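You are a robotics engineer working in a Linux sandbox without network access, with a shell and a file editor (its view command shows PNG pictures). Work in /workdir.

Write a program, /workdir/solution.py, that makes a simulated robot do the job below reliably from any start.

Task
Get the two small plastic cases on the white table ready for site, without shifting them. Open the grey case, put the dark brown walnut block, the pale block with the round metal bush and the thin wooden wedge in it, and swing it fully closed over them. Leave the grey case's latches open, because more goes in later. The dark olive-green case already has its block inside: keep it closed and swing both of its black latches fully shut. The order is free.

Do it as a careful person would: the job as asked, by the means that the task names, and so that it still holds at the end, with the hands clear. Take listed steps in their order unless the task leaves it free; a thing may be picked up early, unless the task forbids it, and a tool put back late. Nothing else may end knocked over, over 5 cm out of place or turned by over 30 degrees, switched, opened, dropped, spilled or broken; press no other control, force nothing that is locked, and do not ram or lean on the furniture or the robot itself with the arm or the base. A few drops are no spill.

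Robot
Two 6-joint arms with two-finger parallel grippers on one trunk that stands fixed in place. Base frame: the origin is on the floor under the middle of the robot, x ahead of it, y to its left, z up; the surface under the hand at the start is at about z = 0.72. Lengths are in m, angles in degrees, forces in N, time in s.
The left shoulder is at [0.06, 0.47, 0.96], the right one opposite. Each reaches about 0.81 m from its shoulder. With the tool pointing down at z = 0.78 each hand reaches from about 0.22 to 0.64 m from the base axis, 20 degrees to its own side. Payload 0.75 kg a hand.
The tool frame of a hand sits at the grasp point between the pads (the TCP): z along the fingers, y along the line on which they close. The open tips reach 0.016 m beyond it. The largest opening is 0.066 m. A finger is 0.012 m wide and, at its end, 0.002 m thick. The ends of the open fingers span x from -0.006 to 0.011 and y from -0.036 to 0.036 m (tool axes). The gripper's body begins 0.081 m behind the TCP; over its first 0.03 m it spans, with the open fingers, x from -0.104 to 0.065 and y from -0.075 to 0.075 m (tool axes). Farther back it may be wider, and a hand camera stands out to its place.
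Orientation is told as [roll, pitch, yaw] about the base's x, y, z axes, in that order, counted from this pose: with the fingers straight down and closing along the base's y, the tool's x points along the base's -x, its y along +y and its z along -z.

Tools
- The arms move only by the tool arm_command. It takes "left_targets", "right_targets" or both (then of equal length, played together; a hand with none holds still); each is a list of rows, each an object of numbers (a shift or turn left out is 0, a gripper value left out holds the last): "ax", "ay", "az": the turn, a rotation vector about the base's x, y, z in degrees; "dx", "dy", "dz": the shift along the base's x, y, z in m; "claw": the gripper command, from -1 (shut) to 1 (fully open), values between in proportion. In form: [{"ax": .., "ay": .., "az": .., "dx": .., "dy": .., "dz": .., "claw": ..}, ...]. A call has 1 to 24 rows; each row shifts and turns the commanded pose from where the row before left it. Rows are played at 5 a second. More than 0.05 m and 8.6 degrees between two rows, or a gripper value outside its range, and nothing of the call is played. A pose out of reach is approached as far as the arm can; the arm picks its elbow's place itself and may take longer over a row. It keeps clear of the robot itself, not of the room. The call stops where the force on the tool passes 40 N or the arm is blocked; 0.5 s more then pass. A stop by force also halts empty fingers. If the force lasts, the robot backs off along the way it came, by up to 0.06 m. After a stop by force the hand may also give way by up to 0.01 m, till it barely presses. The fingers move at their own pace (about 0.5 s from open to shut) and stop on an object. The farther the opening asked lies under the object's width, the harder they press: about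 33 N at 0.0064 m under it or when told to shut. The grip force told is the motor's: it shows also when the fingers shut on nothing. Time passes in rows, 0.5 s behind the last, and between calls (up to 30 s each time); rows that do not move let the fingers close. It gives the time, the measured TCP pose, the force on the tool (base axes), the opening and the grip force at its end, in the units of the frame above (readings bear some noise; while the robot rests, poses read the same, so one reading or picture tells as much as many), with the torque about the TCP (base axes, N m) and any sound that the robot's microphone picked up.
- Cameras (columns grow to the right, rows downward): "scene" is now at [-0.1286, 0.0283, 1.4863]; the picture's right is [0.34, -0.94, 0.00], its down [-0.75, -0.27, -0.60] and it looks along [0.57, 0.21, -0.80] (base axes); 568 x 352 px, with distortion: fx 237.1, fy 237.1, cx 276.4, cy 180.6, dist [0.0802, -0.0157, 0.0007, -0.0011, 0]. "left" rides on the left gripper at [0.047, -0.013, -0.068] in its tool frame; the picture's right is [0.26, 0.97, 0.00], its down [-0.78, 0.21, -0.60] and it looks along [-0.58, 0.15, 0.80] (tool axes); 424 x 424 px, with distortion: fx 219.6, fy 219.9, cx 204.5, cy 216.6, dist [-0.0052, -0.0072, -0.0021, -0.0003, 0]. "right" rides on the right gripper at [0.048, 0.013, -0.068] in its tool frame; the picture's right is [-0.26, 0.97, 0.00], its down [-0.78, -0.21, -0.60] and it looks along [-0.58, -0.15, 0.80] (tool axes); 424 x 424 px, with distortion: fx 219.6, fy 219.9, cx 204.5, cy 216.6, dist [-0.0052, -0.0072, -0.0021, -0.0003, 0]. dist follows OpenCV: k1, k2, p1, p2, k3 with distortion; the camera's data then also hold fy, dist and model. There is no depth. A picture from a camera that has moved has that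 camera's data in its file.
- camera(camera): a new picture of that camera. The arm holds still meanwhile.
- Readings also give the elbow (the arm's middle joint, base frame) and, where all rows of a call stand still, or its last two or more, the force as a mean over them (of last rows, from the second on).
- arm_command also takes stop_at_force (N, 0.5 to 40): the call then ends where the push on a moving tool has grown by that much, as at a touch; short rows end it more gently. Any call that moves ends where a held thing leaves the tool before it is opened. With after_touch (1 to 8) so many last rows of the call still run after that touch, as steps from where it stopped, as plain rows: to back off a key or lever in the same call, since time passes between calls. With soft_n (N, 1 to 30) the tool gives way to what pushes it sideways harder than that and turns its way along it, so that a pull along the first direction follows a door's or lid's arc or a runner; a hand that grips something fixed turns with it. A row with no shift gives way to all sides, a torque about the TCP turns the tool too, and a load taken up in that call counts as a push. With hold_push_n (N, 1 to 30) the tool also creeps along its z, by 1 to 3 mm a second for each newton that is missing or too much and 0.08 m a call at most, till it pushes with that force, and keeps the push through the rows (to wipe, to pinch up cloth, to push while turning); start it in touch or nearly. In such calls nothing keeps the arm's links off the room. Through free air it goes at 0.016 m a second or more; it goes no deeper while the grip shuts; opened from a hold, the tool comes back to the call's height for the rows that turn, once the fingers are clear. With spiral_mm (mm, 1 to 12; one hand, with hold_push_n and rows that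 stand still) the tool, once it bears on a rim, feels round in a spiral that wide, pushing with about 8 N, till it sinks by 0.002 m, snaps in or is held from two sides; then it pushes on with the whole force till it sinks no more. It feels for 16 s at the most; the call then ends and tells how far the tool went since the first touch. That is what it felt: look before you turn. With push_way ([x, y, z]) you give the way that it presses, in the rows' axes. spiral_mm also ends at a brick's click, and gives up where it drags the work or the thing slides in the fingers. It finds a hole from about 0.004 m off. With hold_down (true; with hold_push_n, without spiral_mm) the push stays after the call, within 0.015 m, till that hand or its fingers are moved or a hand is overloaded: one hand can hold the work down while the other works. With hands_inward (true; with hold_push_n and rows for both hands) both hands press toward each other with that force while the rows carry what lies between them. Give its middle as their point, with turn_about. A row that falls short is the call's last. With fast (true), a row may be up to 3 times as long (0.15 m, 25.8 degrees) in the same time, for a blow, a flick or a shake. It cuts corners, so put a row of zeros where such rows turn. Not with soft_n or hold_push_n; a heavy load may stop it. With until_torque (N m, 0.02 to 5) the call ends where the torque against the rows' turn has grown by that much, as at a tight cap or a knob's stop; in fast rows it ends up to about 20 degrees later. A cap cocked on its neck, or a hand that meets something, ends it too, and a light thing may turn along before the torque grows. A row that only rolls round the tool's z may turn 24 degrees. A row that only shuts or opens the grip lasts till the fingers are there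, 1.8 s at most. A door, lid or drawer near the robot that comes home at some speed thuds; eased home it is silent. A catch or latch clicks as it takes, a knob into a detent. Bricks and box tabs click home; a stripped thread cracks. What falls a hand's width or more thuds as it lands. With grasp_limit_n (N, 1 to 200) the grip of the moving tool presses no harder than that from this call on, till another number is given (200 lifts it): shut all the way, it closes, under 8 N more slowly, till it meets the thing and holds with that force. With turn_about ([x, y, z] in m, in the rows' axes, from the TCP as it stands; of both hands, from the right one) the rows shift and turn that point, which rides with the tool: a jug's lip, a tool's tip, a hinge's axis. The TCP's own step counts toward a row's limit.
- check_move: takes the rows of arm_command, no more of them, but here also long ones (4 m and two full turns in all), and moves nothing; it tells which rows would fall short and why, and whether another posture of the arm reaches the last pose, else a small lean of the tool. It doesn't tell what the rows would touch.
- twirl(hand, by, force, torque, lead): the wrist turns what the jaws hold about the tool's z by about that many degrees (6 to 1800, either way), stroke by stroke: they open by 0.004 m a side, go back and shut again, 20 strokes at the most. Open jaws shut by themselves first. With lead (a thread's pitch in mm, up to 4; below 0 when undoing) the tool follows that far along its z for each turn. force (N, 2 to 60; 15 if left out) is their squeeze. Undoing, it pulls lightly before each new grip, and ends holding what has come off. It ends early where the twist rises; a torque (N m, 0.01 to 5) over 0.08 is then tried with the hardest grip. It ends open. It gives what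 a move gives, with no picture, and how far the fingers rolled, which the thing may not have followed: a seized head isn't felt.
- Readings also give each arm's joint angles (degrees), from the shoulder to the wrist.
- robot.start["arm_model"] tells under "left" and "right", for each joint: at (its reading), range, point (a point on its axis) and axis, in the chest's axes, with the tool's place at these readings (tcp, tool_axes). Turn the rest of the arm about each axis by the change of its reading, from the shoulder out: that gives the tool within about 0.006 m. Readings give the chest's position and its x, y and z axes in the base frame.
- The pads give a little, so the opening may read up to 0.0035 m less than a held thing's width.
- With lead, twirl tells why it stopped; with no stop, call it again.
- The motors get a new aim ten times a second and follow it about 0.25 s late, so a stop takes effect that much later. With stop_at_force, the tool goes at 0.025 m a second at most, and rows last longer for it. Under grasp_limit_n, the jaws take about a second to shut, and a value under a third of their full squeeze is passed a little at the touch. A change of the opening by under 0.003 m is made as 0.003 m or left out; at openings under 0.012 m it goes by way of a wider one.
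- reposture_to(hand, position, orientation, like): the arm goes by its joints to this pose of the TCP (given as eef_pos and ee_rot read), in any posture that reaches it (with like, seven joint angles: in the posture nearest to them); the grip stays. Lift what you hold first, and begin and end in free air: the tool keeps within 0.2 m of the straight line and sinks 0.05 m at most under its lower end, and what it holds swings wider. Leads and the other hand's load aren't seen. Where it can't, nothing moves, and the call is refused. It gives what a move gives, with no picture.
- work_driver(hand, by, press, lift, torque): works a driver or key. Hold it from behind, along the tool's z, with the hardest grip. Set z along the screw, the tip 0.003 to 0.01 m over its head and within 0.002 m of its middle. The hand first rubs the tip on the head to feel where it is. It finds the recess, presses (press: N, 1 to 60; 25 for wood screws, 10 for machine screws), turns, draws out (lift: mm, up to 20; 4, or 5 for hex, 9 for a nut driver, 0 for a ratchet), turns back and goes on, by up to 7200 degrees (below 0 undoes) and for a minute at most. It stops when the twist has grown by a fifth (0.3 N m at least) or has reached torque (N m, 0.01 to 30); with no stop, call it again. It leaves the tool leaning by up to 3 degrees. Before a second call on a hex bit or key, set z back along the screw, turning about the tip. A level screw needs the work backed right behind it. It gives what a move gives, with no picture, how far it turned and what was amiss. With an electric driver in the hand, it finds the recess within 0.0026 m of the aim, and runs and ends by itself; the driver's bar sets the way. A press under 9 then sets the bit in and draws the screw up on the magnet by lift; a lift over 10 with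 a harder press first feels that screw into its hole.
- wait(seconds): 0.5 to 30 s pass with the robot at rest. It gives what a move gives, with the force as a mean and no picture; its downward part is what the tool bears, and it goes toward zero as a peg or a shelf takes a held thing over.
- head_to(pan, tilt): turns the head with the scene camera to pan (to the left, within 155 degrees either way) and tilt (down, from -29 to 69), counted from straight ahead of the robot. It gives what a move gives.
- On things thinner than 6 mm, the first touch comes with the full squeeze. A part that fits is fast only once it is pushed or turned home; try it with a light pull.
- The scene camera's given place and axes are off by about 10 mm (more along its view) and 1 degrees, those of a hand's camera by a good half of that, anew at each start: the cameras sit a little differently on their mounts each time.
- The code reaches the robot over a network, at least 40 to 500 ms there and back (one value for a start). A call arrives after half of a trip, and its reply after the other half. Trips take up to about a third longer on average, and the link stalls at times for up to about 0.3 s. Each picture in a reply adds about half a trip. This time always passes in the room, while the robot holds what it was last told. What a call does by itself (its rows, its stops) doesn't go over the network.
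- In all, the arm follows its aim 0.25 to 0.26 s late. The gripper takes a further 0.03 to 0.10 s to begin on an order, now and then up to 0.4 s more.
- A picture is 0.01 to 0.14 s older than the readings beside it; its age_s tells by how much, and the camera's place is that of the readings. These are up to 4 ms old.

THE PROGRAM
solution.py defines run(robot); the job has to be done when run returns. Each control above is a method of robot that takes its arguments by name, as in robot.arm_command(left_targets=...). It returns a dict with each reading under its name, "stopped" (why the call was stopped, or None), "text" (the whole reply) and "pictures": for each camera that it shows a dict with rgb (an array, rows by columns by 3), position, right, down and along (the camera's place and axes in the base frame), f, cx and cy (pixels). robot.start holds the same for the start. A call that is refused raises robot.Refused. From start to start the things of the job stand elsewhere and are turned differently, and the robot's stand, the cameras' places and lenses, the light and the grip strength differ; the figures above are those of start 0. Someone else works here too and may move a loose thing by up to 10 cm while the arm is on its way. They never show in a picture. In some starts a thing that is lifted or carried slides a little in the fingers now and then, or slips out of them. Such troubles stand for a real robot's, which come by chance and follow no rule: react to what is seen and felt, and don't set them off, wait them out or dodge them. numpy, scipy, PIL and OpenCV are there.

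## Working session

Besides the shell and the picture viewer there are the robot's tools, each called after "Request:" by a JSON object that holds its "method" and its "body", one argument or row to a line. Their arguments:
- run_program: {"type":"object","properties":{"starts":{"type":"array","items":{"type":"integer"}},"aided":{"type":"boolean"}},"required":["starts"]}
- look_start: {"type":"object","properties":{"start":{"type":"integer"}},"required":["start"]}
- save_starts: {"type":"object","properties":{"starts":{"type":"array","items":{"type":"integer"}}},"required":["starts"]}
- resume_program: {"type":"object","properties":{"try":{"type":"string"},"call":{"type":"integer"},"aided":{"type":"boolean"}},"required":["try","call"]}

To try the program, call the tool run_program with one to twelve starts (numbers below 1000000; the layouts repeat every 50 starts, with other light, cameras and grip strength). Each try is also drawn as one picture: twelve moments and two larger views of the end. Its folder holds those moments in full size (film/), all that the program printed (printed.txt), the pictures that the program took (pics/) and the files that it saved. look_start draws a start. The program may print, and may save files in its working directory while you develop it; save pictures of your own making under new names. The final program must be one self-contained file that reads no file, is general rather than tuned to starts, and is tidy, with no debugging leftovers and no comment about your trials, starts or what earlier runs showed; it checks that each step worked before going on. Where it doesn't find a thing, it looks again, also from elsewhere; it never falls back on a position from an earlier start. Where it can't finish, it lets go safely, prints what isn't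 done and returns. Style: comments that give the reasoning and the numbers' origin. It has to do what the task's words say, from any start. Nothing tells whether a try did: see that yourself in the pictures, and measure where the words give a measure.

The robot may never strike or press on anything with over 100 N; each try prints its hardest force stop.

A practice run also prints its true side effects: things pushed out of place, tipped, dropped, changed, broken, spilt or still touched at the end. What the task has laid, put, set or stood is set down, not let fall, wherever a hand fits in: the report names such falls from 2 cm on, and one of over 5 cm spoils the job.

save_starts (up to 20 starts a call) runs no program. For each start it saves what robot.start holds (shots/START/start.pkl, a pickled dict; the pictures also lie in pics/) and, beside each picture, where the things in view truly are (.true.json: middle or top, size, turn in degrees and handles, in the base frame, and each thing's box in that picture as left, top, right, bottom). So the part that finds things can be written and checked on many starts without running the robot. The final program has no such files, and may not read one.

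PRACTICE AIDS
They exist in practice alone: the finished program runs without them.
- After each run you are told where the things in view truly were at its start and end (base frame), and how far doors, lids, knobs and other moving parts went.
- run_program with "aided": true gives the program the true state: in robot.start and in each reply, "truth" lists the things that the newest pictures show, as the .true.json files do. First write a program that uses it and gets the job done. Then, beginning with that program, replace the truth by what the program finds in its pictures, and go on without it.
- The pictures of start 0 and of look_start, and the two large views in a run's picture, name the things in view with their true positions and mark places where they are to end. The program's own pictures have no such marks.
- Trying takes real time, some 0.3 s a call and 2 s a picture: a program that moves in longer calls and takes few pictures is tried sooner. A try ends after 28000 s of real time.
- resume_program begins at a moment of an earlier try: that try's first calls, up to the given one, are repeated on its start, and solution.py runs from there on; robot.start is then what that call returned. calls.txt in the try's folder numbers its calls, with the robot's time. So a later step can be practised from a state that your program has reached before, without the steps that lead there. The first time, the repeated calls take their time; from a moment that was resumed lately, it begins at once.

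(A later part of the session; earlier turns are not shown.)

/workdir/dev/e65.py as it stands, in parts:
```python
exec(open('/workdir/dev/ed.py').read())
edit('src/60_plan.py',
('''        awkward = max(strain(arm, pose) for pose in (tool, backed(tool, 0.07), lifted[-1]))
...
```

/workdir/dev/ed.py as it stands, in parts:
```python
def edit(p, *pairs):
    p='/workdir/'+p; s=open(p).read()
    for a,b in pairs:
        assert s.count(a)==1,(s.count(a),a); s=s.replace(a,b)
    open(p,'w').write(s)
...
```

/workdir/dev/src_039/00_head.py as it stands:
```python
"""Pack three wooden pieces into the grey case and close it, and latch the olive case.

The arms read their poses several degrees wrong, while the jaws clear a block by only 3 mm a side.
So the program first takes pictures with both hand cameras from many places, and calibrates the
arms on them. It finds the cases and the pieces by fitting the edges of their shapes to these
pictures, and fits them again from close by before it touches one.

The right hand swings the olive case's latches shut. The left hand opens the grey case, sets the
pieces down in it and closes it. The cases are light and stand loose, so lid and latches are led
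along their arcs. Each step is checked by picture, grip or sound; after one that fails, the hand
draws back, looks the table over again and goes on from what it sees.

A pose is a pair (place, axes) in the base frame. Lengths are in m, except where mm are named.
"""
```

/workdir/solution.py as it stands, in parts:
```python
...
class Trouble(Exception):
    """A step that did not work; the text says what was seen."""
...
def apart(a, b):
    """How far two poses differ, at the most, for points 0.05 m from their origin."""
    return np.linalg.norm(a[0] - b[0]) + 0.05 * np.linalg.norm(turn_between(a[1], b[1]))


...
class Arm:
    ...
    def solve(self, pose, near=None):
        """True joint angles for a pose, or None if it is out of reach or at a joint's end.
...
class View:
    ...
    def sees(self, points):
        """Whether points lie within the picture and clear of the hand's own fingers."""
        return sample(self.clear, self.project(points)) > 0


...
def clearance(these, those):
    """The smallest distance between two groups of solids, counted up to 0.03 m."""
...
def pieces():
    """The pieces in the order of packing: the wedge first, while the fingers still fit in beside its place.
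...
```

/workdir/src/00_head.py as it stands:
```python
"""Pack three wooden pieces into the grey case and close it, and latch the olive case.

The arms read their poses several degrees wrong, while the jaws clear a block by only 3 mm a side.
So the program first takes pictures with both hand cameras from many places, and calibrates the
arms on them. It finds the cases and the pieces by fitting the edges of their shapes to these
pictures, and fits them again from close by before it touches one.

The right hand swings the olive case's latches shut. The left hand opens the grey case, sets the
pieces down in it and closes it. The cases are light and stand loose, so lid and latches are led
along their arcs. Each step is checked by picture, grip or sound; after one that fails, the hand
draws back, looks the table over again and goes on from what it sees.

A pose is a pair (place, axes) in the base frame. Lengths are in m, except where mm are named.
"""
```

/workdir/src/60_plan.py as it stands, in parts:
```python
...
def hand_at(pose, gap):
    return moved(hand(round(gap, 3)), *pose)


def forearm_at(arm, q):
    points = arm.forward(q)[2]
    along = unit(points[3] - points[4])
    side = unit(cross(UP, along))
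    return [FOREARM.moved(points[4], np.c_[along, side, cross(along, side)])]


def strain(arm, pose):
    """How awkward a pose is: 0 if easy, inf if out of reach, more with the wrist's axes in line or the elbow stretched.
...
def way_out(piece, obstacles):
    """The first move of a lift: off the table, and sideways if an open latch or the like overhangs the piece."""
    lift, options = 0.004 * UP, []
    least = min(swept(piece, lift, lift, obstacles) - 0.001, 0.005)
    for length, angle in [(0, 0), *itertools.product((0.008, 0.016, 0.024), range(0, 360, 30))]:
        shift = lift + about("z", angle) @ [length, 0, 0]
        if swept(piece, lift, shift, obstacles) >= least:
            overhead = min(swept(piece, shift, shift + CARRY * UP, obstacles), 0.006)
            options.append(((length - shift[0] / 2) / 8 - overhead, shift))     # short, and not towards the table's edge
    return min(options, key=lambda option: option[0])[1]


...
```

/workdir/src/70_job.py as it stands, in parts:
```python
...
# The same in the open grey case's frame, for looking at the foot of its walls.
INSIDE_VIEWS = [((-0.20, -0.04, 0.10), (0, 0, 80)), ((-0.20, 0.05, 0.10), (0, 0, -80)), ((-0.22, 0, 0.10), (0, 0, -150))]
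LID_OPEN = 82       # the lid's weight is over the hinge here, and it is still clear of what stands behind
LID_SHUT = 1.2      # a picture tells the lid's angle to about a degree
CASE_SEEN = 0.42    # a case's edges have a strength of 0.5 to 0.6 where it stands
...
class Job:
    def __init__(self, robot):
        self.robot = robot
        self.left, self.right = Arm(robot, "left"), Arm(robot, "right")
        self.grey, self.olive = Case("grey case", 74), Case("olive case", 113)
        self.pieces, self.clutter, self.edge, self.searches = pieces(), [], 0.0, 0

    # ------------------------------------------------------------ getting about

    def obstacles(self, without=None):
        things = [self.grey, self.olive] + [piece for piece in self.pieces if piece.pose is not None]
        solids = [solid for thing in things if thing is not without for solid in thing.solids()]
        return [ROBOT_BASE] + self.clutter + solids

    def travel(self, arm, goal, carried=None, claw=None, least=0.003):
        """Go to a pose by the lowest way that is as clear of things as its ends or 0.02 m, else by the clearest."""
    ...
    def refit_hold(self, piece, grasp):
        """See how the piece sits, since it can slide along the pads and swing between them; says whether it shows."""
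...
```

```bash
cd /workdir && sed -n 290,560p src/70_job.py
```

```text
        # As the finger draws out, the lip slides down its pad till the lid is home.
        for x, z in ((-0.278, 0.004), (-0.285, 0.003), (-0.292, 0.001), (-0.305, 0)):
            arm.go(lever(arm, case, np.array([x, 0, z]), 35), pace=0.003)
        arm.go(backed(arm.pose, 0.05), pace=0.01)
        angle, _, strength = fit_lid(case, [arm.look()], (0, 3, 6, 10))
        if strength < CASE_SEEN or angle > LID_SHUT:
            raise Trouble("the grey lid is not fully closed")
        case.lid = 0.0

    # ------------------------------------------------------------ the pieces

    def is_packed(self, piece):
        """Whether a piece was last seen between the grey case's walls and low enough for the lid."""
        if piece.pose is None:
            return False
        corners = self.grey.local(all_corners(piece.solids()))
        within = (corners[:, :2] > INSIDE[:, 0] - 0.006) & (corners[:, :2] < INSIDE[:, 1] + 0.006)
        return within.all() and corners[:, 2].max() < 0.016     # the hollow lid has room for that much

    def loose(self):
        """The pieces that have yet to be set down in the case."""
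        return [piece for piece in self.pieces if piece.fallen or not self.is_packed(piece)]

    def free_spots(self, piece):
        """Places for a piece, the best first, that leave those of the pieces still to come free."""
        others = [other.solids() if self.is_packed(other) else other.at_home(self.grey)
                  for other in self.pieces if other is not piece]
        free, (wedge, _, walnut) = spots(piece, self.grey, sum(others, [])), self.pieces
        if piece is wedge and walnut not in self.loose():
            free += spots_on(walnut, wedge)
        return sorted(free, key=lambda spot: spot[0])

    def choose(self):
        """The next piece and how to take hold of it.

        They go in the order of the list, except that one which cramps an earlier one may go before
        it. If the fingers still don't fit in well beside a piece, it is pushed clear first.
        """
        loose = [piece for piece in self.loose() if piece.pose is not None]
        for piece in self.loose():      # nothing is set down on a piece that may lie in the case unseen
            if piece.pose is None and (not loose or self.searches < 2):
                self.searches += 1
                raise Trouble(f"the {piece.name} is nowhere to be seen")
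        plan = functools.lru_cache(None)(
            lambda piece: best_grasp(self.left, piece, self.free_spots(piece), self.obstacles(piece)))
        for piece in loose:
            neighbours = [other for other in loose
                          if other is not piece and clearance(piece.solids(), other.solids()) < 0.03]
            for first in [piece] + neighbours:
                grasp = plan(first)
                if grasp and grasp.room > 0.0035 and (grasp.cost < 3 or not neighbours):
                    return first, grasp
            grasp = best_push(self.left, piece, self.obstacles(piece), self.edge) or plan(piece)
            if grasp:
                return piece, grasp
        for piece in filter(self.is_packed, loose):
            piece.fallen = False
            raise Trouble(f"the {piece.name} fell into the case, and there is no room to lift it and set it down")
        raise Trouble(f"there is no room to grasp the {loose[0].name}")

    def approach(self, piece, grasp):
        """Bring the open hand over a piece. Returns False if things have been moved and the plan is out of date."""
        arm = self.left
        self.travel(arm, backed(joined(piece.pose, grasp.hold), grasp.looks[0]), claw=grasp.gap)
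        for length in grasp.looks:
            arm.reach(backed(joined(piece.pose, grasp.hold), length), 0.002, pace=0.015)
            views, changed = [arm.look()], False
            for thing in [piece] + [other for other in self.loose() if other is not piece and other.pose is not None]:
                strength, pose = follow_piece(views, thing, self.obstacles(thing))
                note("near", thing.name, pose, round(strength, 2), truth_of(thing))
                if strength < thing.least and thing is piece:
                    raise Trouble(f"the {piece.name} doesn't show where it was")
                far = strength > thing.least + 0.05 * (thing is not piece) and apart(pose, thing.pose) > 0.012
                if thing is piece or far and np.linalg.norm(pose[0] - piece.pose[0]) < 0.13:
                    thing.pose, changed = pose, changed or far
            if changed:
                arm.go(backed(arm.pose, grasp.looks[0] + 0.005 - length))
                return False
        return True

    def holds(self, grasp):
        """The pads give a little, so the opening reads up to 3.5 mm less than the width."""
        return grasp.width - 0.005 < self.left.gap < grasp.width + 0.003

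    def go_down(self, piece, grasp):
        """Take the fingers down beside a piece, feeling for what may be in their way. Returns the tool's pose."""
        arm, tool = self.left, joined(piece.pose, grasp.hold)
        arm.reach(backed(tool, grasp.depth + 0.005), 0.0008, pace=0.006)
        if not all(arm.feel(backed(tool, length), 0.006) for length in (grasp.depth - 0.009, 0)):
            raise Trouble(f"a finger has met something beside the {piece.name}")
        return tool

    def pick(self, piece, grasp):
        """Go down round the piece and grip it."""
        arm = self.left
        self.go_down(piece, grasp)
        arm.grip(0)
        note("gap", arm.gap)
        if not self.holds(grasp):
            raise Trouble(f"the {piece.name} is not between the fingers as it should be")
        grasp.hold = joined(inverted(piece.pose), arm.pose)

    def lift(self, piece, grasp):
        """Take the held piece out from under what overhangs it, and up."""
        arm, tool = self.left, self.left.pose
        if grasp.shift[:2].any():
            arm.go(raised(tool, grasp.shift[2]), (tool[0] + grasp.shift, tool[1]), pace=0.005)
        arm.go((tool[0] + grasp.shift + (CARRY - grasp.shift[2]) * UP, tool[1]), pace=0.015)
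        self.refit_hold(piece, grasp)

    def refit_hold(self, piece, grasp):
        """See how the piece sits, since it can slide along the pads and swing between them; says whether it shows."""
        view = self.left.look()

        def held(state):
            return joined(joined((view.tcp, view.tool), (state[:3], about("y", state[3]))), inverted(grasp.hold))

        fits = [fit([view], lambda state: piece.solids(held(state)), guess, [0.004, 0.001, 0.004, 4], (), piece.colour)
                for guess in itertools.product((0, -0.012, 0.012), (0,), (0, 0.012), (0, -14, 14))]
        state, strength = max(fits, key=lambda found: found[1] + 0.03 * (found is fits[0]))     # a near tie: no slide
        note("in hand", (state * [1000, 1000, 1000, 1]).round(1), round(strength, 2), round(fits[0][1], 2), "gap", self.left.gap, held(state), truth_of(piece))
        if not self.holds(grasp):
            raise Trouble(f"the {piece.name} has slipped out")
        piece.pose = held(state)
        grasp.hold = joined(inverted(piece.pose), (view.tcp, view.tool))
        return strength > 0.8 * piece.least

    def set_down(self, piece, grasp, spot):
        """Carry the held piece to a spot and lower it there; says whether it got there.

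        It would fall far from over the case, so the slow parts are done elsewhere: it is turned
        where it was lifted, and looked at again when it is down between the walls.
        """
        arm = self.left
        turned = joined((piece.pose[0], spot[1]), grasp.hold)
        if (apart(turned, arm.pose) > 0.02 and strain(arm, turned) < 2
                and clearance(hand_at(turned, arm.gap) + forearm_at(arm, arm.solve(turned)), self.obstacles(piece)) > 0.02):
            self.travel(arm, turned, piece)
            self.refit_hold(piece, grasp)
        over = raised(joined(spot, grasp.hold), CARRY)
        self.travel(arm, over, piece)
        if np.abs(arm.pose[0] - over[0])[:2].max() > 0.005:
            arm.reach(over, 0.004)
        if arm.feel(raised(over, 0.045 - CARRY), 0.015) and self.refit_hold(piece, grasp):
            tool = joined(spot, grasp.hold)
            arm.go(raised(tool, 0.045), pace=0.01)
            if all(arm.feel(raised(tool, height), 0.01) for height in (0.028, 0.012)):
                arm.feel(tool, 0.004)
                return self.holds(grasp)
        return False

    def pack(self):
        """Try to get one more piece into the case. A way to grasp it that has failed is avoided from then on."""
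        piece, grasp = self.choose()
        note("pack", piece.name, "cost", round(grasp.cost, 1), "room", round(grasp.room * 1000), "hold", (grasp.hold[0] * 1000).round(), "shift", (grasp.shift * 1000).round())
        try:
            if self.approach(piece, grasp):
                (self.transfer if grasp.width else self.push)(piece, grasp)
        except Trouble:
            piece.failed.append(grasp.tool)
            raise

    def push(self, piece, push):
        """Go down beside a piece with the shut fingers and push it along."""
        arm, way = self.left, unit(push.shift)
        arm.grip(0)
        tool = self.go_down(piece, push)
        for pose in steps(tool, (tool[0] + push.shift, tool[1]), 0.012, 1):
            if not arm.feel(pose, 0.004):
                break
        end = arm.pose[0] - 0.002 * way, tool[1]
        arm.go(end, backed(end, push.looks[0]), pace=0.01)
        arm.grip(push.gap)
        before, piece.pose = piece.pose[0], (piece.pose[0] + push.shift, piece.pose[1])
        strength, pose = follow_piece([arm.look()], piece, self.obstacles(piece))
        note("   push", pose, round(strength, 2), "wanted", ((before + push.shift) * 1000).round(), truth_of(piece))
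        if strength < piece.least or (pose[0] - before) @ way < 0.004:
            raise Trouble(f"the {piece.name} has not gone where it was pushed")
        piece.pose = pose

    def transfer(self, piece, grasp):
        """Move a piece into the case. If it can't be set down there, it goes back to where it was."""
        arm, origin, placed = self.left, (piece.pose[0] + grasp.shift * [1, 1, 0], piece.pose[1]), False
        self.pick(piece, grasp)
        try:
            self.lift(piece, grasp)
            _, spot = best_spot(arm, grasp.hold, grasp.release, self.free_spots(piece), self.obstacles(piece))
            placed = spot is not None and self.set_down(piece, grasp, spot)
        finally:
            if not placed and self.holds(grasp):
                self.put_back(piece, grasp, origin)
            piece.pose, piece.fallen = None, not self.holds(grasp)
        if not placed:
            raise Trouble(f"the {piece.name} could not be set down in the case")
        arm.grip(grasp.release)
        arm.go(raised(joined(spot, grasp.hold), 0.04), pace=0.01)
        arm.go(raised(joined(spot, grasp.hold), CARRY))
        strength, pose = fit_piece([arm.look()], piece, spot, [0.004, 0.004, 0.003, 0, 0, 3], self.obstacles())
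        note("set", pose, ((pose[0] - spot[0]) * 1000).round(1), round(strength, 2), truth_of(piece))
        if strength < piece.least:
            raise Trouble(f"the {piece.name} doesn't show where it was set down")
        piece.pose = pose

    def put_back(self, piece, grasp, origin):
        """Lower a piece that is still held to where it came from or, failing that, to what is under it."""
        arm = self.left
        with contextlib.suppress(Trouble):
            arm.go(raised(arm.pose, max(joined(origin, grasp.hold)[0][2] + CARRY - arm.pose[0][2], 0)), pace=0.015)
            piece.pose = joined(arm.pose, inverted(grasp.hold))
            self.travel(arm, raised(joined(origin, grasp.hold), CARRY), piece)
        while self.holds(grasp) and arm.feel(raised(arm.pose, -0.012), 0.006):
            pass

    # ------------------------------------------------------------ the whole

    def persist(self, arm, next_step, failures):
        """Do steps while there are any. After one that fails, draw back and look again, up to so many times."""
        for _ in range(failures + 16):      # five steps, besides pushes and new plans for pieces that were moved
            step = next_step()
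            if step is None:
                break
            try:
                mark(self)
                step()
            except (Trouble, self.robot.Refused) as trouble:
                print(f"A step failed: {trouble}.")
                note("TROUBLE", trouble)
                self.withdraw(arm)
                failures -= 1
                if failures == 0:
                    break
                mark(self)
                self.look_again(arm, about("z", 135 * failures) @ [0.02, 0, 0])
        self.travel(arm, survey_poses(arm)[-1], claw=FULL_GAP)

    def olive_step(self):
        return next((functools.partial(self.shut_latch, which) for which in (1, 0) if self.olive.latches[which]), None)

    def grey_step(self):
        """A lid that is left part open is opened fully first: only then does it stay, and offer its wall."""
        if self.loose():
            return self.pack if self.grey.lid > 75 else self.open_lid
        return self.close_lid if self.grey.lid > 60 else self.open_lid if self.grey.lid > LID_SHUT else None

    def undone(self):
        return ([f"the {piece.name} is not in the grey case" for piece in self.loose()]
                + ["the grey case is not closed"] * int(self.grey.lid > LID_SHUT)
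                + ["a latch of the olive case is not shut"] * np.count_nonzero(self.olive.latches))


def run(robot):
    job = Job(robot)
    try:
        job.survey()
        job.persist(job.right, job.olive_step, 3)
        job.persist(job.left, job.grey_step, 8)
    except (Trouble, robot.Refused) as trouble:
        print(f"Stopped: {trouble}.")
    print("Not done: " + "; ".join(job.undone()) + "." if job.undone() else "Done.")
```

```bash
cd /workdir && cp -r src dev/src_048 && cat > dev/e66.py <<'EOF'
exec(open('/workdir/dev/ed.py').read())
edit('src/60_plan.py',
("""            options.append(((length - shift[0] / 2) / 8 - overhead, shift))     # short, and not towards the table's edge
""","""            options.append(((length - shift[0] / 2) / 8 - overhead, shift))     # short, and away from the table's edge
"""))
edit('src/70_job.py',
("""INSIDE_VIEWS = [((-0.20, -0.04, 0.10), (0, 0, 80)), ((-0.20, 0.05, 0.10), (0, 0, -80)), ((-0.22, 0, 0.10), (0, 0, -150))]
""","""INSIDE_VIEWS = [((-0.20, -0.04, 0.10), (0, 0, 80)), ((-0.20, 0.05, 0.10), (0, 0, -80)),
                ((-0.22, 0, 0.10), (0, 0, -150))]
"""),
("""        if (apart(turned, arm.pose) > 0.02 and strain(arm, turned) < 2
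                and clearance(hand_at(turned, arm.gap) + forearm_at(arm, arm.solve(turned)), self.obstacles(piece)) > 0.02):
            self.travel(arm, turned, piece)
            self.refit_hold(piece, grasp)
""","""        if apart(turned, arm.pose) > 0.02 and strain(arm, turned) < 2:
            if clearance(hand_at(turned, arm.gap) + forearm_at(arm, arm.solve(turned)), self.obstacles(piece)) > 0.02:
                self.travel(arm, turned, piece)
                self.refit_hold(piece, grasp)
"""),
("""        self.pieces, self.clutter, self.edge, self.searches = pieces(), [], 0.0, 0
""","""        self.pieces, self.clutter, self.edge, self.searches = pieces(), [], 0.0, 0
        self.given_up = []      # pieces that stay in the case as they fell
"""),
("""            piece.fallen = False
            raise Trouble(f"the {piece.name} fell into the case, and there is no room to lift it and set it down")
""","""            piece.fallen = False
            self.given_up.append(piece)
            raise Trouble(f"the {piece.name} fell into the case, and there is no room to lift it and set it down")
"""),
("""                + ["the grey case is not closed"] * int(self.grey.lid > LID_SHUT)
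""","""                + [f"the {piece.name} fell into the case and was not set down" for piece in self.given_up]
                + ["the grey case is not closed"] * int(self.grey.lid > LID_SHUT)
"""))
edit('src/00_head.py',
("""The right hand swings the olive case's latches shut. The left hand opens the grey case, sets the
pieces down in it and closes it. The cases are light and stand loose, so lid and latches are led
along their arcs. Each step is checked by picture, grip or sound; after one that fails, the hand
draws back, looks the table over again and goes on from what it sees.
""","""The right hand swings the olive case's latches shut. The left hand opens the grey case, sets the
pieces down in it and closes it; a piece with no room for the fingers beside it is pushed clear
first. The cases are light and stand loose, so lid and latches are led along their arcs. Each step
is checked by picture, grip or sound; after one that fails, the hand draws back, looks the table
over again and goes on from what it sees.
"""))
EOF
python3 dev/e66.py && python3 dev/final.py && grep -n "note(\|mark(\|truth" solution.py; sed -n 200,313p solution.py
```

```text
1814 lines
    def move(self, *poses, pace=0.03, claw=None, free=True, **options):
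        """Take the tool through these poses by at most pace (m) a row. Returns why it stopped, or None.

        The way starts at the measured pose, and each joint's command leads by its play. What a move
        falls short is made good in the next, unless the hand is not free but guided by a thing.
        """
        path, last = [self.q + self.offsets], self.pose
        for pose in poses:
            for step in steps(last, pose, pace, min(0.11, 4 * pace)):
                path.append(self.solve(step, path[-1]))
                if path[-1] is None or np.abs(path[-1] - path[-2]).max() > 1:
                    raise Trouble(f"the {self.side} arm can't reach {pose[0].round(3)}")
            last = pose
        shift, spin = self.sag[:3], turn(self.sag[3:])
        lead = self.inverse(self.command[0] - shift, spin.T @ self.command[1], self.q)[0] - self.q
        commands = [self.command]
        for k, (a, b) in enumerate(zip(path, path[1:])):
            play = self.play(b)
            lead = np.clip(lead + play * (b - a) / 0.0005, -play, play)
            for q in ([a, b] if k == 0 else [b]):       # the first row only takes up the play
                place, axes = self.forward(q - self.offsets + lead)[:2]
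                commands += steps(commands[-1], (place + shift, spin @ axes), 0.048, 0.145)     # a row's limits
        rows = []
        for a, b in zip(commands, commands[1:]):
            values = np.r_[b[0] - a[0], np.degrees(turn_between(a[1], b[1]))]
            rows.append(dict(zip(("dx", "dy", "dz", "ax", "ay", "az"), values.tolist())))
            if claw is not None:
                rows[-1]["claw"] = 2 * claw / FULL_GAP - 1
        calls = (self.send(rows[first:first + 24], **options) for first in range(0, len(rows), 24))
        stopped = next(filter(None, calls), None)
        if stopped or apart(last, self.pose) > 0.035:       # over three times the centimetre that the arm may sag
            # After a stop the robot goes on from where it stands; else from the command that holds it there.
            self.command = self.read if self.reply["stopped"] else (self.read[0] + shift, spin @ self.read[1])
            return stopped or "it fell short"
        self.command = commands[-1]
        if free:
            self.learn(path[-1] - path[0], path[-1] - self.q - self.offsets, lead)
        return None

    def learn(self, way, short, lead):
        """Learn from how far (joint angles) a move fell short.

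        Where a joint has turned back on a short way, half of that is put down to its play: then the
        lead for the other direction stays as it was, and small corrections don't swing to and fro.
        """
        if np.abs(way[:3]).max() < 0.15:
            short = 0.8 * short
            half = np.where(lead * self.lead < 0, short / 2, 0)
            self.slack = np.clip(self.slack + half * np.sign(lead), -0.003, 0.006)
            short -= half
        else:
            self.slack /= 2
        self.lead = lead
        now, wanted = self.forward(self.q), self.forward(self.q + short)
        self.sag += np.r_[wanted[0] - now[0], turn_between(now[1], wanted[1])]

    def go(self, *poses, **options):
        """A move that nothing is meant to stop. With the elbow stretched, friction alone can; then it goes on."""
        for _ in range(3):
            stopped = self.move(*poses, **options)
            if not stopped:
                return
            if "force" not in stopped or self.q[2] > np.radians(60):
                break
            poses = poses[np.argmin([apart(pose, self.pose) for pose in poses]):]
        raise Trouble(f"the {self.side} arm was stopped: {stopped}")

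    def reach(self, pose, within=0.001, **options):
        """Move through free air until the tool is that near the pose."""
        for _ in range(5):
            self.go(pose, **options)
            if np.abs(self.pose[0] - pose[0]).max() < within:
                return

    def feel(self, pose, pace):
        """A short move; says whether it arrived or something held it back.

        The joints give about 0.5 mm for each newton, so a touch shows as a lag and a force together.
        Either alone may be friction.
        """
        way, learnt = unit(pose[0] - self.pose[0]), (self.sag.copy(), self.slack.copy())
        for _ in range(3):
            self.go(pose, pace=pace)
            if (pose[0] - self.pose[0]) @ way < 0.006:
                return True
            if way @ self.reply[self.side + "_wrist_force"] < -7:
                break
        self.sag, self.slack = learnt
        return False

    def way(self, *poses):
        """Close-set poses and joint angles on straight lines through far ones, or None if out of reach.

        The tool turns as it would if the joints went evenly, so it goes round the way that they allow.
        """
        way = [(self.pose, self.q + self.offsets)]
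        for pose in poses:
            (first, start), goal = way[-1], self.solve(pose)
            if goal is None:
                return None
            count = int(max(np.linalg.norm(pose[0] - first[0]) / 0.029, np.abs(goal - start).max() / 0.08)) + 1
            for t in np.arange(1, count + 1) / count:
                step = first[0] + (pose[0] - first[0]) * t, self.forward(start + (goal - start) * t)[1]
                q = self.solve(step, way[-1][1])
                if q is None or np.abs(q - way[-1][1]).max() > 0.6:
                    return None
                way.append((step, q))
        return way[1:]

    def grip(self, gap, **options):
        self.send([{"claw": 2 * gap / FULL_GAP - 1}] * 3, **options)

    def look(self):
        return View(self, self.robot.camera(camera=self.side)["pictures"][self.side])
```

```bash
cd /workdir && sed -n 313,800p solution.py
```

```text
        return View(self, self.robot.camera(camera=self.side)["pictures"][self.side])


# ---------------------------------------------------------------- pictures

# Corners of a hull round one shut finger (tool frame), as measured in the hand's own pictures.
FINGER_HULL = np.array([[10, 0, 17], [-3, -1, 16], [23, 25, -45], [23, 45, -45],
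                        [28, -1, -52], [-20, -1, -60], [-25, 40, -65], [-10, -1, -80]]) / 1000


def camera_pose(picture):
    """Place of a picture's camera and its axes (columns: right, down, along), as told."""
    axes = np.array([picture["right"], picture["down"], picture["along"]]).T
    return np.array(picture["position"], float), Rotation.from_matrix(axes).as_matrix()


class View:
    """A picture of a hand's camera together with the pose that it was taken from."""

    def __init__(self, arm, picture):
        self.arm, self.gap = arm, arm.gap
        self.rgb = np.ascontiguousarray(picture["rgb"], np.uint8)
        self.height, self.width = self.rgb.shape[:2]
        self.focal = np.array([picture["f"], picture.get("fy", picture["f"])])
        self.centre = np.array([picture["cx"], picture["cy"]])
        self.dist = np.array(picture.get("dist", np.zeros(5)), float)
        # The told camera pose is fresher than the last move's readings, so take the joints from it.
        place, axes = camera_pose(picture)
        tool = axes @ arm.nominal_mount[1].T
        self.q = arm.polish(place - tool @ arm.nominal_mount[0], tool, arm.q)
        self.locate()
        self.tints = {}
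        # The square root evens out the contrast between black plastic and the white table.
        self.image = cv2.GaussianBlur(np.sqrt(self.rgb.astype(np.float32) / 255), (0, 0), 0.7)

    def locate(self):
        """Work out the camera's true pose from the arm's present calibration."""
        self.tcp, self.tool, self.joint_points, self.joint_axes = self.arm.forward(self.q + self.arm.offsets)
        self.place = self.tcp + self.tool @ self.arm.mount[0]
        self.axes = self.tool @ self.arm.mount[1]
        self._clear = None

    @property
    def clear(self):
        """Mask of the pixels that the hand's own fingers leave free."""
        if self._clear is None:
            mask = np.pad(np.ones((self.height - 6, self.width - 6), np.uint8), 3)
            for side in (1, -1):
                finger = (FINGER_HULL + [0, self.gap / 2, 0]) * [1, side, 1]
                outline = self.project(self.tcp + finger @ self.tool.T).round().astype(np.int32)
                cv2.fillConvexPoly(mask, cv2.convexHull(outline), 0)
            self._clear = mask
        return self._clear

    @property
    def logs(self):
        return np.log(cv2.GaussianBlur(self.rgb.astype(np.float32), (0, 0), 1) + 4)

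    def tint(self, colour):
        """How well (0 to 1) each pixel has that colour.

        Against the table's white, log(R/G) and log(G/B) measure 0.25 and 0.17 on walnut, 0.22 and
        0.3 to 0.8 on pale wood and brass, and stay under 0.12 and 0.25 on the cases and the rag.
        """
        if colour not in self.tints:
            logs = self.logs - self.arm.white
            red, yellow = logs[..., 0] - logs[..., 1], logs[..., 1] - logs[..., 2]
            if colour == "dark":
                margin = np.minimum(red - 0.13, red - yellow + 0.01)
            elif colour == "pale":      # red no longer counts where it is clipped
                margin = np.minimum(np.where(self.rgb[..., 0] > 245, 1, red - 0.12), yellow - np.maximum(red, 0.22))
            else:                       # black
                margin = 0.1 * (-0.9 - logs[..., 1])
            self.tints[colour] = np.clip(0.5 + margin / 0.06, 0, 1).astype(np.float32)
        return self.tints[colour]

    def pixels(self, local):
        """Pixels of points in the camera's frame; far outside the picture for points behind it."""
        z = np.maximum(local[..., 2], 1e-4)
        x, y = np.clip(local[..., 0] / z, -1.8, 1.8), np.clip(local[..., 1] / z, -1.8, 1.8)
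        k1, k2, p1, p2, k3 = self.dist
        rr = x * x + y * y
        radial = 1 + rr * (k1 + rr * (k2 + rr * k3))
        bent = np.stack([x * radial + 2 * p1 * x * y + p2 * (rr + 2 * x * x),
                         y * radial + 2 * p2 * x * y + p1 * (rr + 2 * y * y)], -1)
        return bent * self.focal + self.centre

    def project(self, points):
        return self.pixels((points - self.place) @ self.axes)

    def local_rays(self, pixels):
        """Directions (z = 1) of pixels in the camera's frame."""
        matrix = np.array([[self.focal[0], 0, self.centre[0]], [0, self.focal[1], self.centre[1]], [0, 0, 1]])
        flat = cv2.undistortPoints(np.asarray(pixels, float).reshape(-1, 1, 2), matrix, self.dist)
        return np.c_[flat.reshape(-1, 2), np.ones(len(flat))]

    def sees(self, points):
        """Whether points lie within the picture and clear of the hand's own fingers."""
        return sample(self.clear, self.project(points)) > 0


def sample(image, pixels):
    """Bilinear values of an image at an array of pixels of any shape."""
    flat = np.asarray(pixels, np.float32).reshape(-1, 2)
    count = len(flat)
    flat = np.pad(flat, ((0, 512 - count % 512), (0, 0))).reshape(-1, 512, 2)   # remap wants a 2D map
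    values = cv2.remap(image, flat, None, cv2.INTER_LINEAR, borderMode=cv2.BORDER_REPLICATE)
    return values.reshape(-1, *image.shape[2:])[:count].reshape(*pixels.shape[:-1], *image.shape[2:])


def table_white(views):
    """The logarithm of the table's colour in one camera: the brightest fifth of its pictures."""
    logs = [view.logs.reshape(-1, 3) for view in views]
    return np.median([np.median(v[v.sum(1) > np.percentile(v.sum(1), 80)], 0) for v in logs], 0)


# ---------------------------------------------------------------- shapes

class Solid:
    """A convex body: its corners, its faces' planes, and points along its edges."""

    def __init__(self, corners, spacing=0.005):
        self.corners = np.array(corners, float)
        self.bounds = np.array([self.corners.min(0), self.corners.max(0)])
        hull = ConvexHull(self.corners)
        self.planes = np.unique(hull.equations.round(6), axis=0)
        edges = []
        for face, neighbours in enumerate(hull.neighbors):
            for other in neighbours[neighbours > face]:
                normals = hull.equations[[face, other], :3]
                if normals[0] @ normals[1] < 0.999:
                    a, b = self.corners[np.intersect1d(hull.simplices[face], hull.simplices[other])]
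                    count = int(np.ceil(np.linalg.norm(b - a) / spacing))
                    edges += [(a + (b - a) * (k + 0.5) / count, unit(b - a), *normals) for k in range(count)]
        self.points = np.array(edges)[:, 0]
        self.ways = np.array(edges)[:, 1:]      # for each point: along its edge, and its two faces' normals

    def moved(self, place, axes=np.eye(3)):
        other = copy.copy(self)
        other.corners, other.points = place + self.corners @ axes.T, place + self.points @ axes.T
        other.bounds = np.array([other.corners.min(0), other.corners.max(0)])
        other.ways = self.ways @ axes.T
        normals = self.planes[:, :3] @ axes.T
        other.planes = np.c_[normals, self.planes[:, 3] - normals @ place]
        return other

    def distance(self, points):
        """How far points lie outside (a little too small near edges; below zero inside)."""
        return (points @ self.planes[:, :3].T + self.planes[:, 3]).max(-1)

    def hides(self, points, eye):
        """Whether the straight way from each point to the eye runs through this body."""
        outside = points @ self.planes[:, :3].T + self.planes[:, 3] + 0.0005
        change = (eye - points) @ self.planes[:, :3].T
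        crossing = -outside / np.where(np.abs(change) < 1e-9, 1e-9, change)
        enters = np.where(change < 0, crossing, 0).max(-1).clip(0)
        leaves = np.where(change >= 0, crossing, 1).min(-1).clip(None, 1)
        return enters < leaves


def box(x, y, z, spacing=0.005):
    """A box from its three ranges in mm."""
    return Solid(np.array(list(itertools.product(x, y, z))) / 1000, spacing)


def moved(solids, place, axes=np.eye(3)):
    return [solid.moved(place, axes) for solid in solids]


def all_corners(solids):
    return np.vstack([solid.corners for solid in solids])


def clearance(these, those):
    """The smallest distance between two groups of solids, counted up to 0.03 m."""
    least, bounds = 0.03, np.reshape([b.bounds for b in those], (-1, 2, 3))
    for a in these:
        for b, between in zip(those, np.maximum(bounds[:, 0] - a.bounds[1], a.bounds[0] - bounds[:, 1]).max(1)):
            if between < least:
                least = min(least, max(between, min(a.distance(b.points).min(), b.distance(a.points).min())))
    return least


def ring(x, y, radius, z):
    """Corners of a level rectangle with rounded corners; all in mm, the result in m."""
    return [np.array([x[i] + sx * radius * (np.cos(a) - 1), y[j] + sy * radius * (np.sin(a) - 1), z]) / 1000
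            for i, sx in enumerate((-1, 1)) for j, sy in enumerate((-1, 1)) for a in np.radians([0, 30, 60, 90])]


@functools.lru_cache(maxsize=None)
def hand(gap):
    """The hand in its tool frame: the task's figures, and the fingers' taper as seen from the other hand."""
    half = 500 * gap
    sections = (((-2, 9), 2, 16), ((-26, 27), 25, -45), ((-26, 27), 26, -81))
    finger = np.array([[x, half + y, z] for xs, thick, z in sections for x in xs for y in (0, thick)]) / 1000
    return [Solid(finger), Solid(finger * [1, -1, 1]), box((-28, 28), (-76, 76), (-105, -80), 0.01),
            box((25, 66), (-30, 30), (-100, -66), 0.01), box((-122, -28), (-45, 45), (-146, -92), 0.01),
            box((-40, 40), (-40, 40), (-235, -105), 0.01)]


FINGERTIP = np.array([0.0035, 0, 0.016])                    # midway between the tips
FOREARM = box((-40, 280), (-40, 40), (-40, 40), 0.02)       # from the wrist towards the elbow
ROBOT_BASE = box((-300, 185), (-700, 700), (600, 835), 0.02)    # with the margin that the robot keeps to it
TABLE_TOP = box((150, 1200), (-800, 1000), (1000 * TABLE - 30, 1000 * TABLE), 1)

# The two cases are one make, with bodies of different depth. They were measured in close pictures.
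# Their frame lies in the middle of the hinge: x from the latches to the hinge, z up.
LID = [Solid(ring((-282.5, -4.5), (-104, 104), 18, 0) + ring((-281.5, -5.5), (-103, 103), 18, 22)
             + ring((-270.5, -16.5), (-92.5, 92.5), 10, 29), 0.008),
       box((-293.5, -281.5), (-35, 35), (7, 12.5))]                                         # its lip
LATCH = [box((-1, 3), (-20.5, 20.5), (-2, 54)), box((-9.5, -1), (-15.5, 15.5), (49, 54))]   # upright, about its pivot
LATCH_PIVOTS = np.array([[-0.2915, 0.0705, -0.038], [-0.2915, -0.0705, -0.038]])
LATCH_OPEN = 70
FLOOR = -0.068                              # of the grey case
INSIDE = np.array([[-0.272, -0.015], [-0.094, 0.094]])      # its walls' inner faces, in x and in y


class Case:
    """A case where it stands, with the angles (degrees) of its lid and latches."""

    def __init__(self, name, depth):
        self.name, self.depth = name, depth / 1000
        self.state = np.zeros(4)                # the hinge's place, and the yaw in degrees
        self.lid, self.latches = 0.0, [LATCH_OPEN] * 2
        deep, handle = (-depth, -1), -depth / 2 - 8
        self.walls = [box((-286, -272), (-100, 100), deep, 0.008), box((-15, -3), (-100, 100), deep, 0.008),
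                      box((-280, 0), (94, 108), deep, 0.008), box((-280, 0), (-108, -94), deep, 0.008)]
        self.body = [box((-277, -10), (-102, 102), deep, 0.008), box((-262, -22), (-108, 108), (-9, -1), 0.008),
                     box((-288, -276), (-87, 87), (-9, -1))]
        self.front = [Solid([np.array([-318.5 + 8 * np.cos(a), y, handle + 8 * np.sin(a)]) / 1000
                             for a in np.arange(8) * np.pi / 4 for y in (-51, 51)])]
        for side in (1, -1):                    # the ribs on either side of a latch
            self.front += [box((-291, -276), (41 * side, 48 * side), (8 - depth, -5)),
                           box((-291, -274), (92.5 * side, 101 * side), (8 - depth, -4))]

    @property
    def frame(self):
        return self.state[:3], about("z", self.state[3])

    def at(self, point):
        place, axes = self.frame
        return place + axes @ point

    def local(self, points):
        place, axes = self.frame
        return (points - place) @ axes

    def lid_solids(self):
        place, axes = self.frame
        return moved(LID, place, axes @ about("y", self.lid))

    def latch_solids(self, which):
        return moved(LATCH, self.at(LATCH_PIVOTS[which]), self.frame[1] @ about("y", -self.latches[which]))

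    def solids(self):
        body = self.walls if self.lid > 30 else self.body
        return self.lid_solids() + self.latch_solids(0) + self.latch_solids(1) + moved(body + self.front, *self.frame)

    def put(self, state=None, lid=None, latches=None):
        """A copy of the case, changed."""
        other = copy.copy(self)
        other.state = self.state if state is None else np.array(state, float)
        other.lid = self.lid if lid is None else lid
        other.latches = self.latches if latches is None else latches
        return other


def disc(radius, z):
    return Solid([np.array([radius * np.cos(a), radius * np.sin(a), h]) / 1000
                  for a in np.arange(12) * np.pi / 6 for h in z])


class Piece:
    """One of the things that go into the case. Its frame lies in its middle: x along it, z up."""

    def __init__(self, name, colour, least, size, home, shape=None, middle=0.0):
        self.name, self.colour, self.size = name, colour, np.array(size) / 1000
        self.least = least                                          # the edge strength that counts as seeing it
        self.home, self.middle = np.array(home) / 1000, middle      # its place in the case; where along it to grip
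        self.shape = shape or [box(*[(-side / 2, side / 2) for side in size])]
        self.pose, self.failed = None, []                           # and tool poses at which a grasp has failed
        self.fallen = False                                         # whether it last left the hand by slipping out

    def solids(self, pose=None):
        return moved(self.shape, *(pose or self.pose))

    def at_home(self, case):
        return self.solids(joined(case.frame, (np.r_[self.home, FLOOR + self.size[2] / 2], np.eye(3))))

    def twins(self, rest):
        """Turns that look alike from above when the piece rests that way, but are not."""
        if self.name == "wedge" or (self.name == "bushed block" and rest[2, 2] < 0.5):
            return [np.eye(3), rest.T @ about("z", 180) @ rest]
        return [np.eye(3)]


def pieces():
    """The pieces in the order of packing: the wedge first, while the fingers still fit in beside its place.

    Sizes (mm) were measured in close pictures. The least edge strength is about two thirds of what
    each shows on the table. The blocks' places lie one behind the other, with room for a finger on either side.
    """
    wedge = Solid(np.array([[x, y, z] for x, top in ((-45, 9), (45, -6)) for y in (-15, 15) for z in (-9, top)]) / 1000)
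    bushed = [box((-40, 40), (-30, 30), (-20, 20)), disc(14, (41, 44)), disc(10, (20, 41))]
    return [Piece("wedge", "pale", 0.35, (90, 30, 18), (-147, -39), [wedge], -0.015),
            Piece("bushed block", "pale", 0.27, (80, 60, 40), (-219, 21), bushed),
            Piece("walnut block", "dark", 0.45, (130, 60, 40), (-99, 21))]


# ---------------------------------------------------------------- calibration

# An open finger's outline as its camera sees it (tool frame): outer ridge, tip edge, inner edge.
FINGER_OUTLINE = np.array([[0.0142, 0.0447, -0.012], [0.0084, 0.0334, 0.0152],
                           [-0.0007, 0.0326, 0.0135], [-0.012, 0.0355, -0.02]])


def fit_mount(arm, views):
    """Find where the camera sits from the outline of the open fingers; returns the fit's weights.

    The fingers are the one thing that stays dark in the same pixels of all views.
    """
    light = np.percentile([view.rgb.mean(2) for view in views], 80, axis=0).astype(np.float32)
    light = cv2.resize(light, None, fx=3, fy=3, interpolation=cv2.INTER_CUBIC)
    dark = cv2.morphologyEx((light < 70).astype(np.uint8), cv2.MORPH_OPEN, np.ones((9, 9)))
    _, labels = cv2.connectedComponents(1 - dark)
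    room = (labels == np.argmax(np.bincount(labels[labels > 0]))).astype(np.uint8)     # fills the fingers' windows
    distance = cv2.distanceTransform(room, cv2.DIST_L2, 5) - cv2.distanceTransform(1 - room, cv2.DIST_L2, 5)
    distance = cv2.GaussianBlur(distance, (0, 0), 1.5) / 3
    ridge, near, far, inner = FINGER_OUTLINE
    points = np.r_[np.linspace(ridge, near, 12)[:-1], np.linspace(near, far, 6)[1:-1], np.linspace(far, inner, 12)[1:]]
    points = np.r_[points, points * [1, -1, 1]]

    def mount(change):
        return arm.nominal_mount[0] + change[:3], turn(change[3:]) @ arm.nominal_mount[1]

    def misses(change):
        place, axes = mount(change)
        return sample(distance, views[0].pixels((points - place) @ axes) * 3 + 1)

    # The task puts a hand camera's error at a good half of 10 mm and 1 degree.
    loose, change = np.diag([0.006 ** -2] * 3 + [0.01 ** -2] * 3), np.zeros(6)
    for tolerance in (20, 20, 10, 10, 5, 5, 2, 2, 1, 1, 1, 1):
        miss = misses(change)
        slopes = np.array([misses(change + step) - misses(change - step) for step in 3e-4 * np.eye(6)]).T / 6e-4
        weight = 1 / (1 + (miss / tolerance) ** 2) / 0.75 ** 2
        normal = slopes.T @ (weight[:, None] * slopes) + loose
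        change -= np.linalg.solve(normal, slopes.T @ (weight * miss) + loose @ change)
    if np.median(np.abs(misses(change))) > 0.6:
        arm.mount = arm.nominal_mount
        return loose
    arm.mount = mount(change)
    return np.linalg.inv(np.linalg.inv(normal) + np.diag([0.0002 ** 2] * 3 + [0.003 ** 2] * 3))


def feature_tracks(views):
    """Spots that show in three or more views, each as a list of (view's index, ray)."""
    sift = cv2.SIFT_create(contrastThreshold=0.008, enable_precise_upscale=True)
    rays, looks = [], []
    for view in views:
        grey = (255 * np.sqrt(cv2.cvtColor(view.rgb, cv2.COLOR_RGB2GRAY) / 255)).astype(np.uint8)
        clear = cv2.erode(view.clear, np.ones((5, 5), np.uint8))
        spots, look = sift.detectAndCompute(grey, clear)
        if len(spots) < 2:
            rays.append(np.zeros((0, 3)))
            looks.append(None)
            continue
        rays.append(view.local_rays([s.pt for s in spots]))
        looks.append(np.sqrt(look / look.sum(1, keepdims=True)))
    parent = {}

    def root(key):
        while parent.setdefault(key, key) != key:
            key = parent[key]
        return key

    matcher = cv2.BFMatcher()
    for a, b in itertools.combinations([k for k, look in enumerate(looks) if look is not None], 2):
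        pairs = np.array([(m.queryIdx, m.trainIdx) for m, n in matcher.knnMatch(looks[a], looks[b], k=2)
                          if m.distance < 0.78 * n.distance])
        if len(pairs) < 12:
            continue
        _, fits = cv2.findEssentialMat(rays[a][pairs[:, 0], :2], rays[b][pairs[:, 1], :2], np.eye(3),
                                       cv2.RANSAC, 0.999, 1.0 / views[a].focal[0])
        if fits is not None and fits.sum() >= 12:
            for i, j in pairs[fits.ravel() > 0]:
                parent[root((a, i))] = root((b, j))
    groups = {}
    for key in list(parent):
        groups.setdefault(root(key), []).append(key)
    return [[(k, rays[k][i]) for k, i in group] for group in groups.values()
            if len(group) >= 3 and len({k for k, _ in group}) == len(group)]


def adjust_bundle(arms, views, mount_weights):
    """Fit each arm's joint offsets and camera mount so that the tracked spots' rays meet.

    The mounts start from what the fingers told, and mount_weights says how firmly. Each view also
    gets a little play of its own, for the readings' rounding. Returns the share of rays that fit
    within a pixel and, for each arm, how far (m) a fingertip may still be off.
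    """
    tracks = feature_tracks(views)
    if len(tracks) < 30:
        return 0.0, [1.0] * len(arms)
    which = np.array([k for track in tracks for k, _ in track])
    spot = np.array([n for n, track in enumerate(tracks) for _ in track])
    seen = np.array([ray for track in tracks for _, ray in track])
    count, shared, focal = len(views), 12 * len(arms), views[0].focal[0]
    first_mounts = [arm.mount for arm in arms]
    prior = np.zeros((shared + 6 * count,) * 2)
    for n, weight in enumerate(mount_weights):      # offsets that add up to the task's 2 to 6 degrees at the hand
        prior[12 * n:12 * n + 6, 12 * n:12 * n + 6] = np.diag(1 / np.radians([1.2, 1.2, 1.2, 3, 3, 3]) ** 2)
        prior[12 * n + 6:12 * n + 12, 12 * n + 6:12 * n + 12] = weight
    prior[shared:, shared:] = np.diag(np.tile([0.0003 ** -2] * 3 + [0.0007 ** -2] * 3, count))
    state = np.zeros(len(prior))

    def cameras():
        for n, arm in enumerate(arms):
            own = state[12 * n:12 * n + 12]
            arm.offsets = own[:6].copy()
            arm.mount = (first_mounts[n][0] + own[6:9], turn(own[9:]) @ first_mounts[n][1])
        effect = np.c_[np.zeros((6 * count, shared)), np.eye(6 * count)]
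        for k, view in enumerate(views):
            view.locate()
            block = effect[6 * k:6 * k + 6, 12 * arms.index(view.arm):]
            block[:3, :6] = cross(view.joint_axes, view.place - view.joint_points).T
            block[3:, :6] = view.joint_axes.T
            block[:3, 6:9] = block[3:, 9:12] = view.tool
        play = state[shared:].reshape(-1, 6)
        return (np.array([v.place + p[:3] for v, p in zip(views, play)])[which],
                np.array([turn(p[3:]) @ v.axes for v, p in zip(views, play)])[which], effect)

    def total(index, values, length):
        out = np.zeros((length,) + values.shape[1:])
        np.add.at(out, index, values)
        return out

    for tolerance in (20, 8, 3, 1, 0.6):        # pixels; it narrows as the fit closes in
        places, axes, _ = cameras()
        ways = unit(np.einsum("nij,nj->ni", axes, seen))
        across = np.eye(3) - ways[:, :, None] * ways[:, None, :]
        points = np.linalg.solve(total(spot, across, len(tracks)) + 1e-9 * np.eye(3),
                                 total(spot, across @ places[:, :, None], len(tracks)))[:, :, 0]
        for _ in range(5):
            places, axes, effect = cameras()
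            reach = points[spot] - places
            local = np.einsum("ni,nij->nj", reach, axes)
            depth = np.maximum(local[:, 2], 0.05)
            miss = (local[:, :2] / depth[:, None] - seen[:, :2]) * focal
            size = np.linalg.norm(miss, axis=1)
            weight = (local[:, 2] > 0.05) / (1 + (size / tolerance) ** 2) / 0.4 ** 2
            lens = np.concatenate([np.broadcast_to(np.eye(2), (len(miss), 2, 2)),
                                   -local[:, :2, None] / depth[:, None, None]], 2) * (focal / depth)[:, None, None]
            by_point = lens @ axes.transpose(0, 2, 1)
            by_camera = np.concatenate([-by_point, cross(by_point, reach[:, None, :])], 2)
            point_t, camera_t = (weight[:, None, None] * j.transpose(0, 2, 1) for j in (by_point, by_camera))
            # The spots are taken out of the normal equations (Schur complement).
            own = total(spot, point_t @ by_point, len(tracks))
            own = np.linalg.inv(own + np.eye(3) * (1 + 1e-6 * np.trace(own, axis1=1, axis2=2))[:, None, None])
            pull = total(spot, point_t @ miss[:, :, None], len(tracks))
            link = total(spot * count + which, camera_t @ by_point, len(tracks) * count).reshape(-1, 6 * count, 3)
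            normal = -np.einsum("pij,pkj->ik", link @ own, link, optimize=True)
            for k, block in enumerate(total(which, camera_t @ by_camera, count)):
                normal[6 * k:6 * k + 6, 6 * k:6 * k + 6] += block
            slope = total(which, camera_t @ miss[:, :, None], count).ravel() - (link @ own @ pull).sum(0).ravel()
            normal = effect.T @ normal @ effect + prior
            step = -np.linalg.solve(normal, effect.T @ slope + prior @ state)
            state += step
            points -= (own @ (pull + link.transpose(0, 2, 1) @ (effect @ step)[:, None]))[:, :, 0]
    cameras()
    spread, doubts = np.linalg.inv(normal), []
    for n, arm in enumerate(arms):
        view = next(v for v in views if v.arm is arm)
        lever = cross(view.joint_axes, view.tcp - view.joint_points).T
        doubts.append(float(np.sqrt(np.trace(lever @ spread[12 * n:12 * n + 6, 12 * n:12 * n + 6] @ lever.T))))
    return float(np.mean(size < 1)), doubts


def calibrate(arms, views):
    """Calibrate the arms from views of the table; says whether the views agree well enough to trust it."""
    own = [[view for view in views if view.arm is arm] for arm in arms]
    weights = [fit_mount(arm, its) for arm, its in zip(arms, own)]
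    for view in views:
        view.locate()
    share, doubts = adjust_bundle(arms, views, weights)
    good = share > 0.7 and max(doubts) < 0.003      # the 3 mm by which the open jaws clear a block
    for arm, its in zip(arms, own):
        arm.white = table_white(its)
        arm.offsets *= good
```

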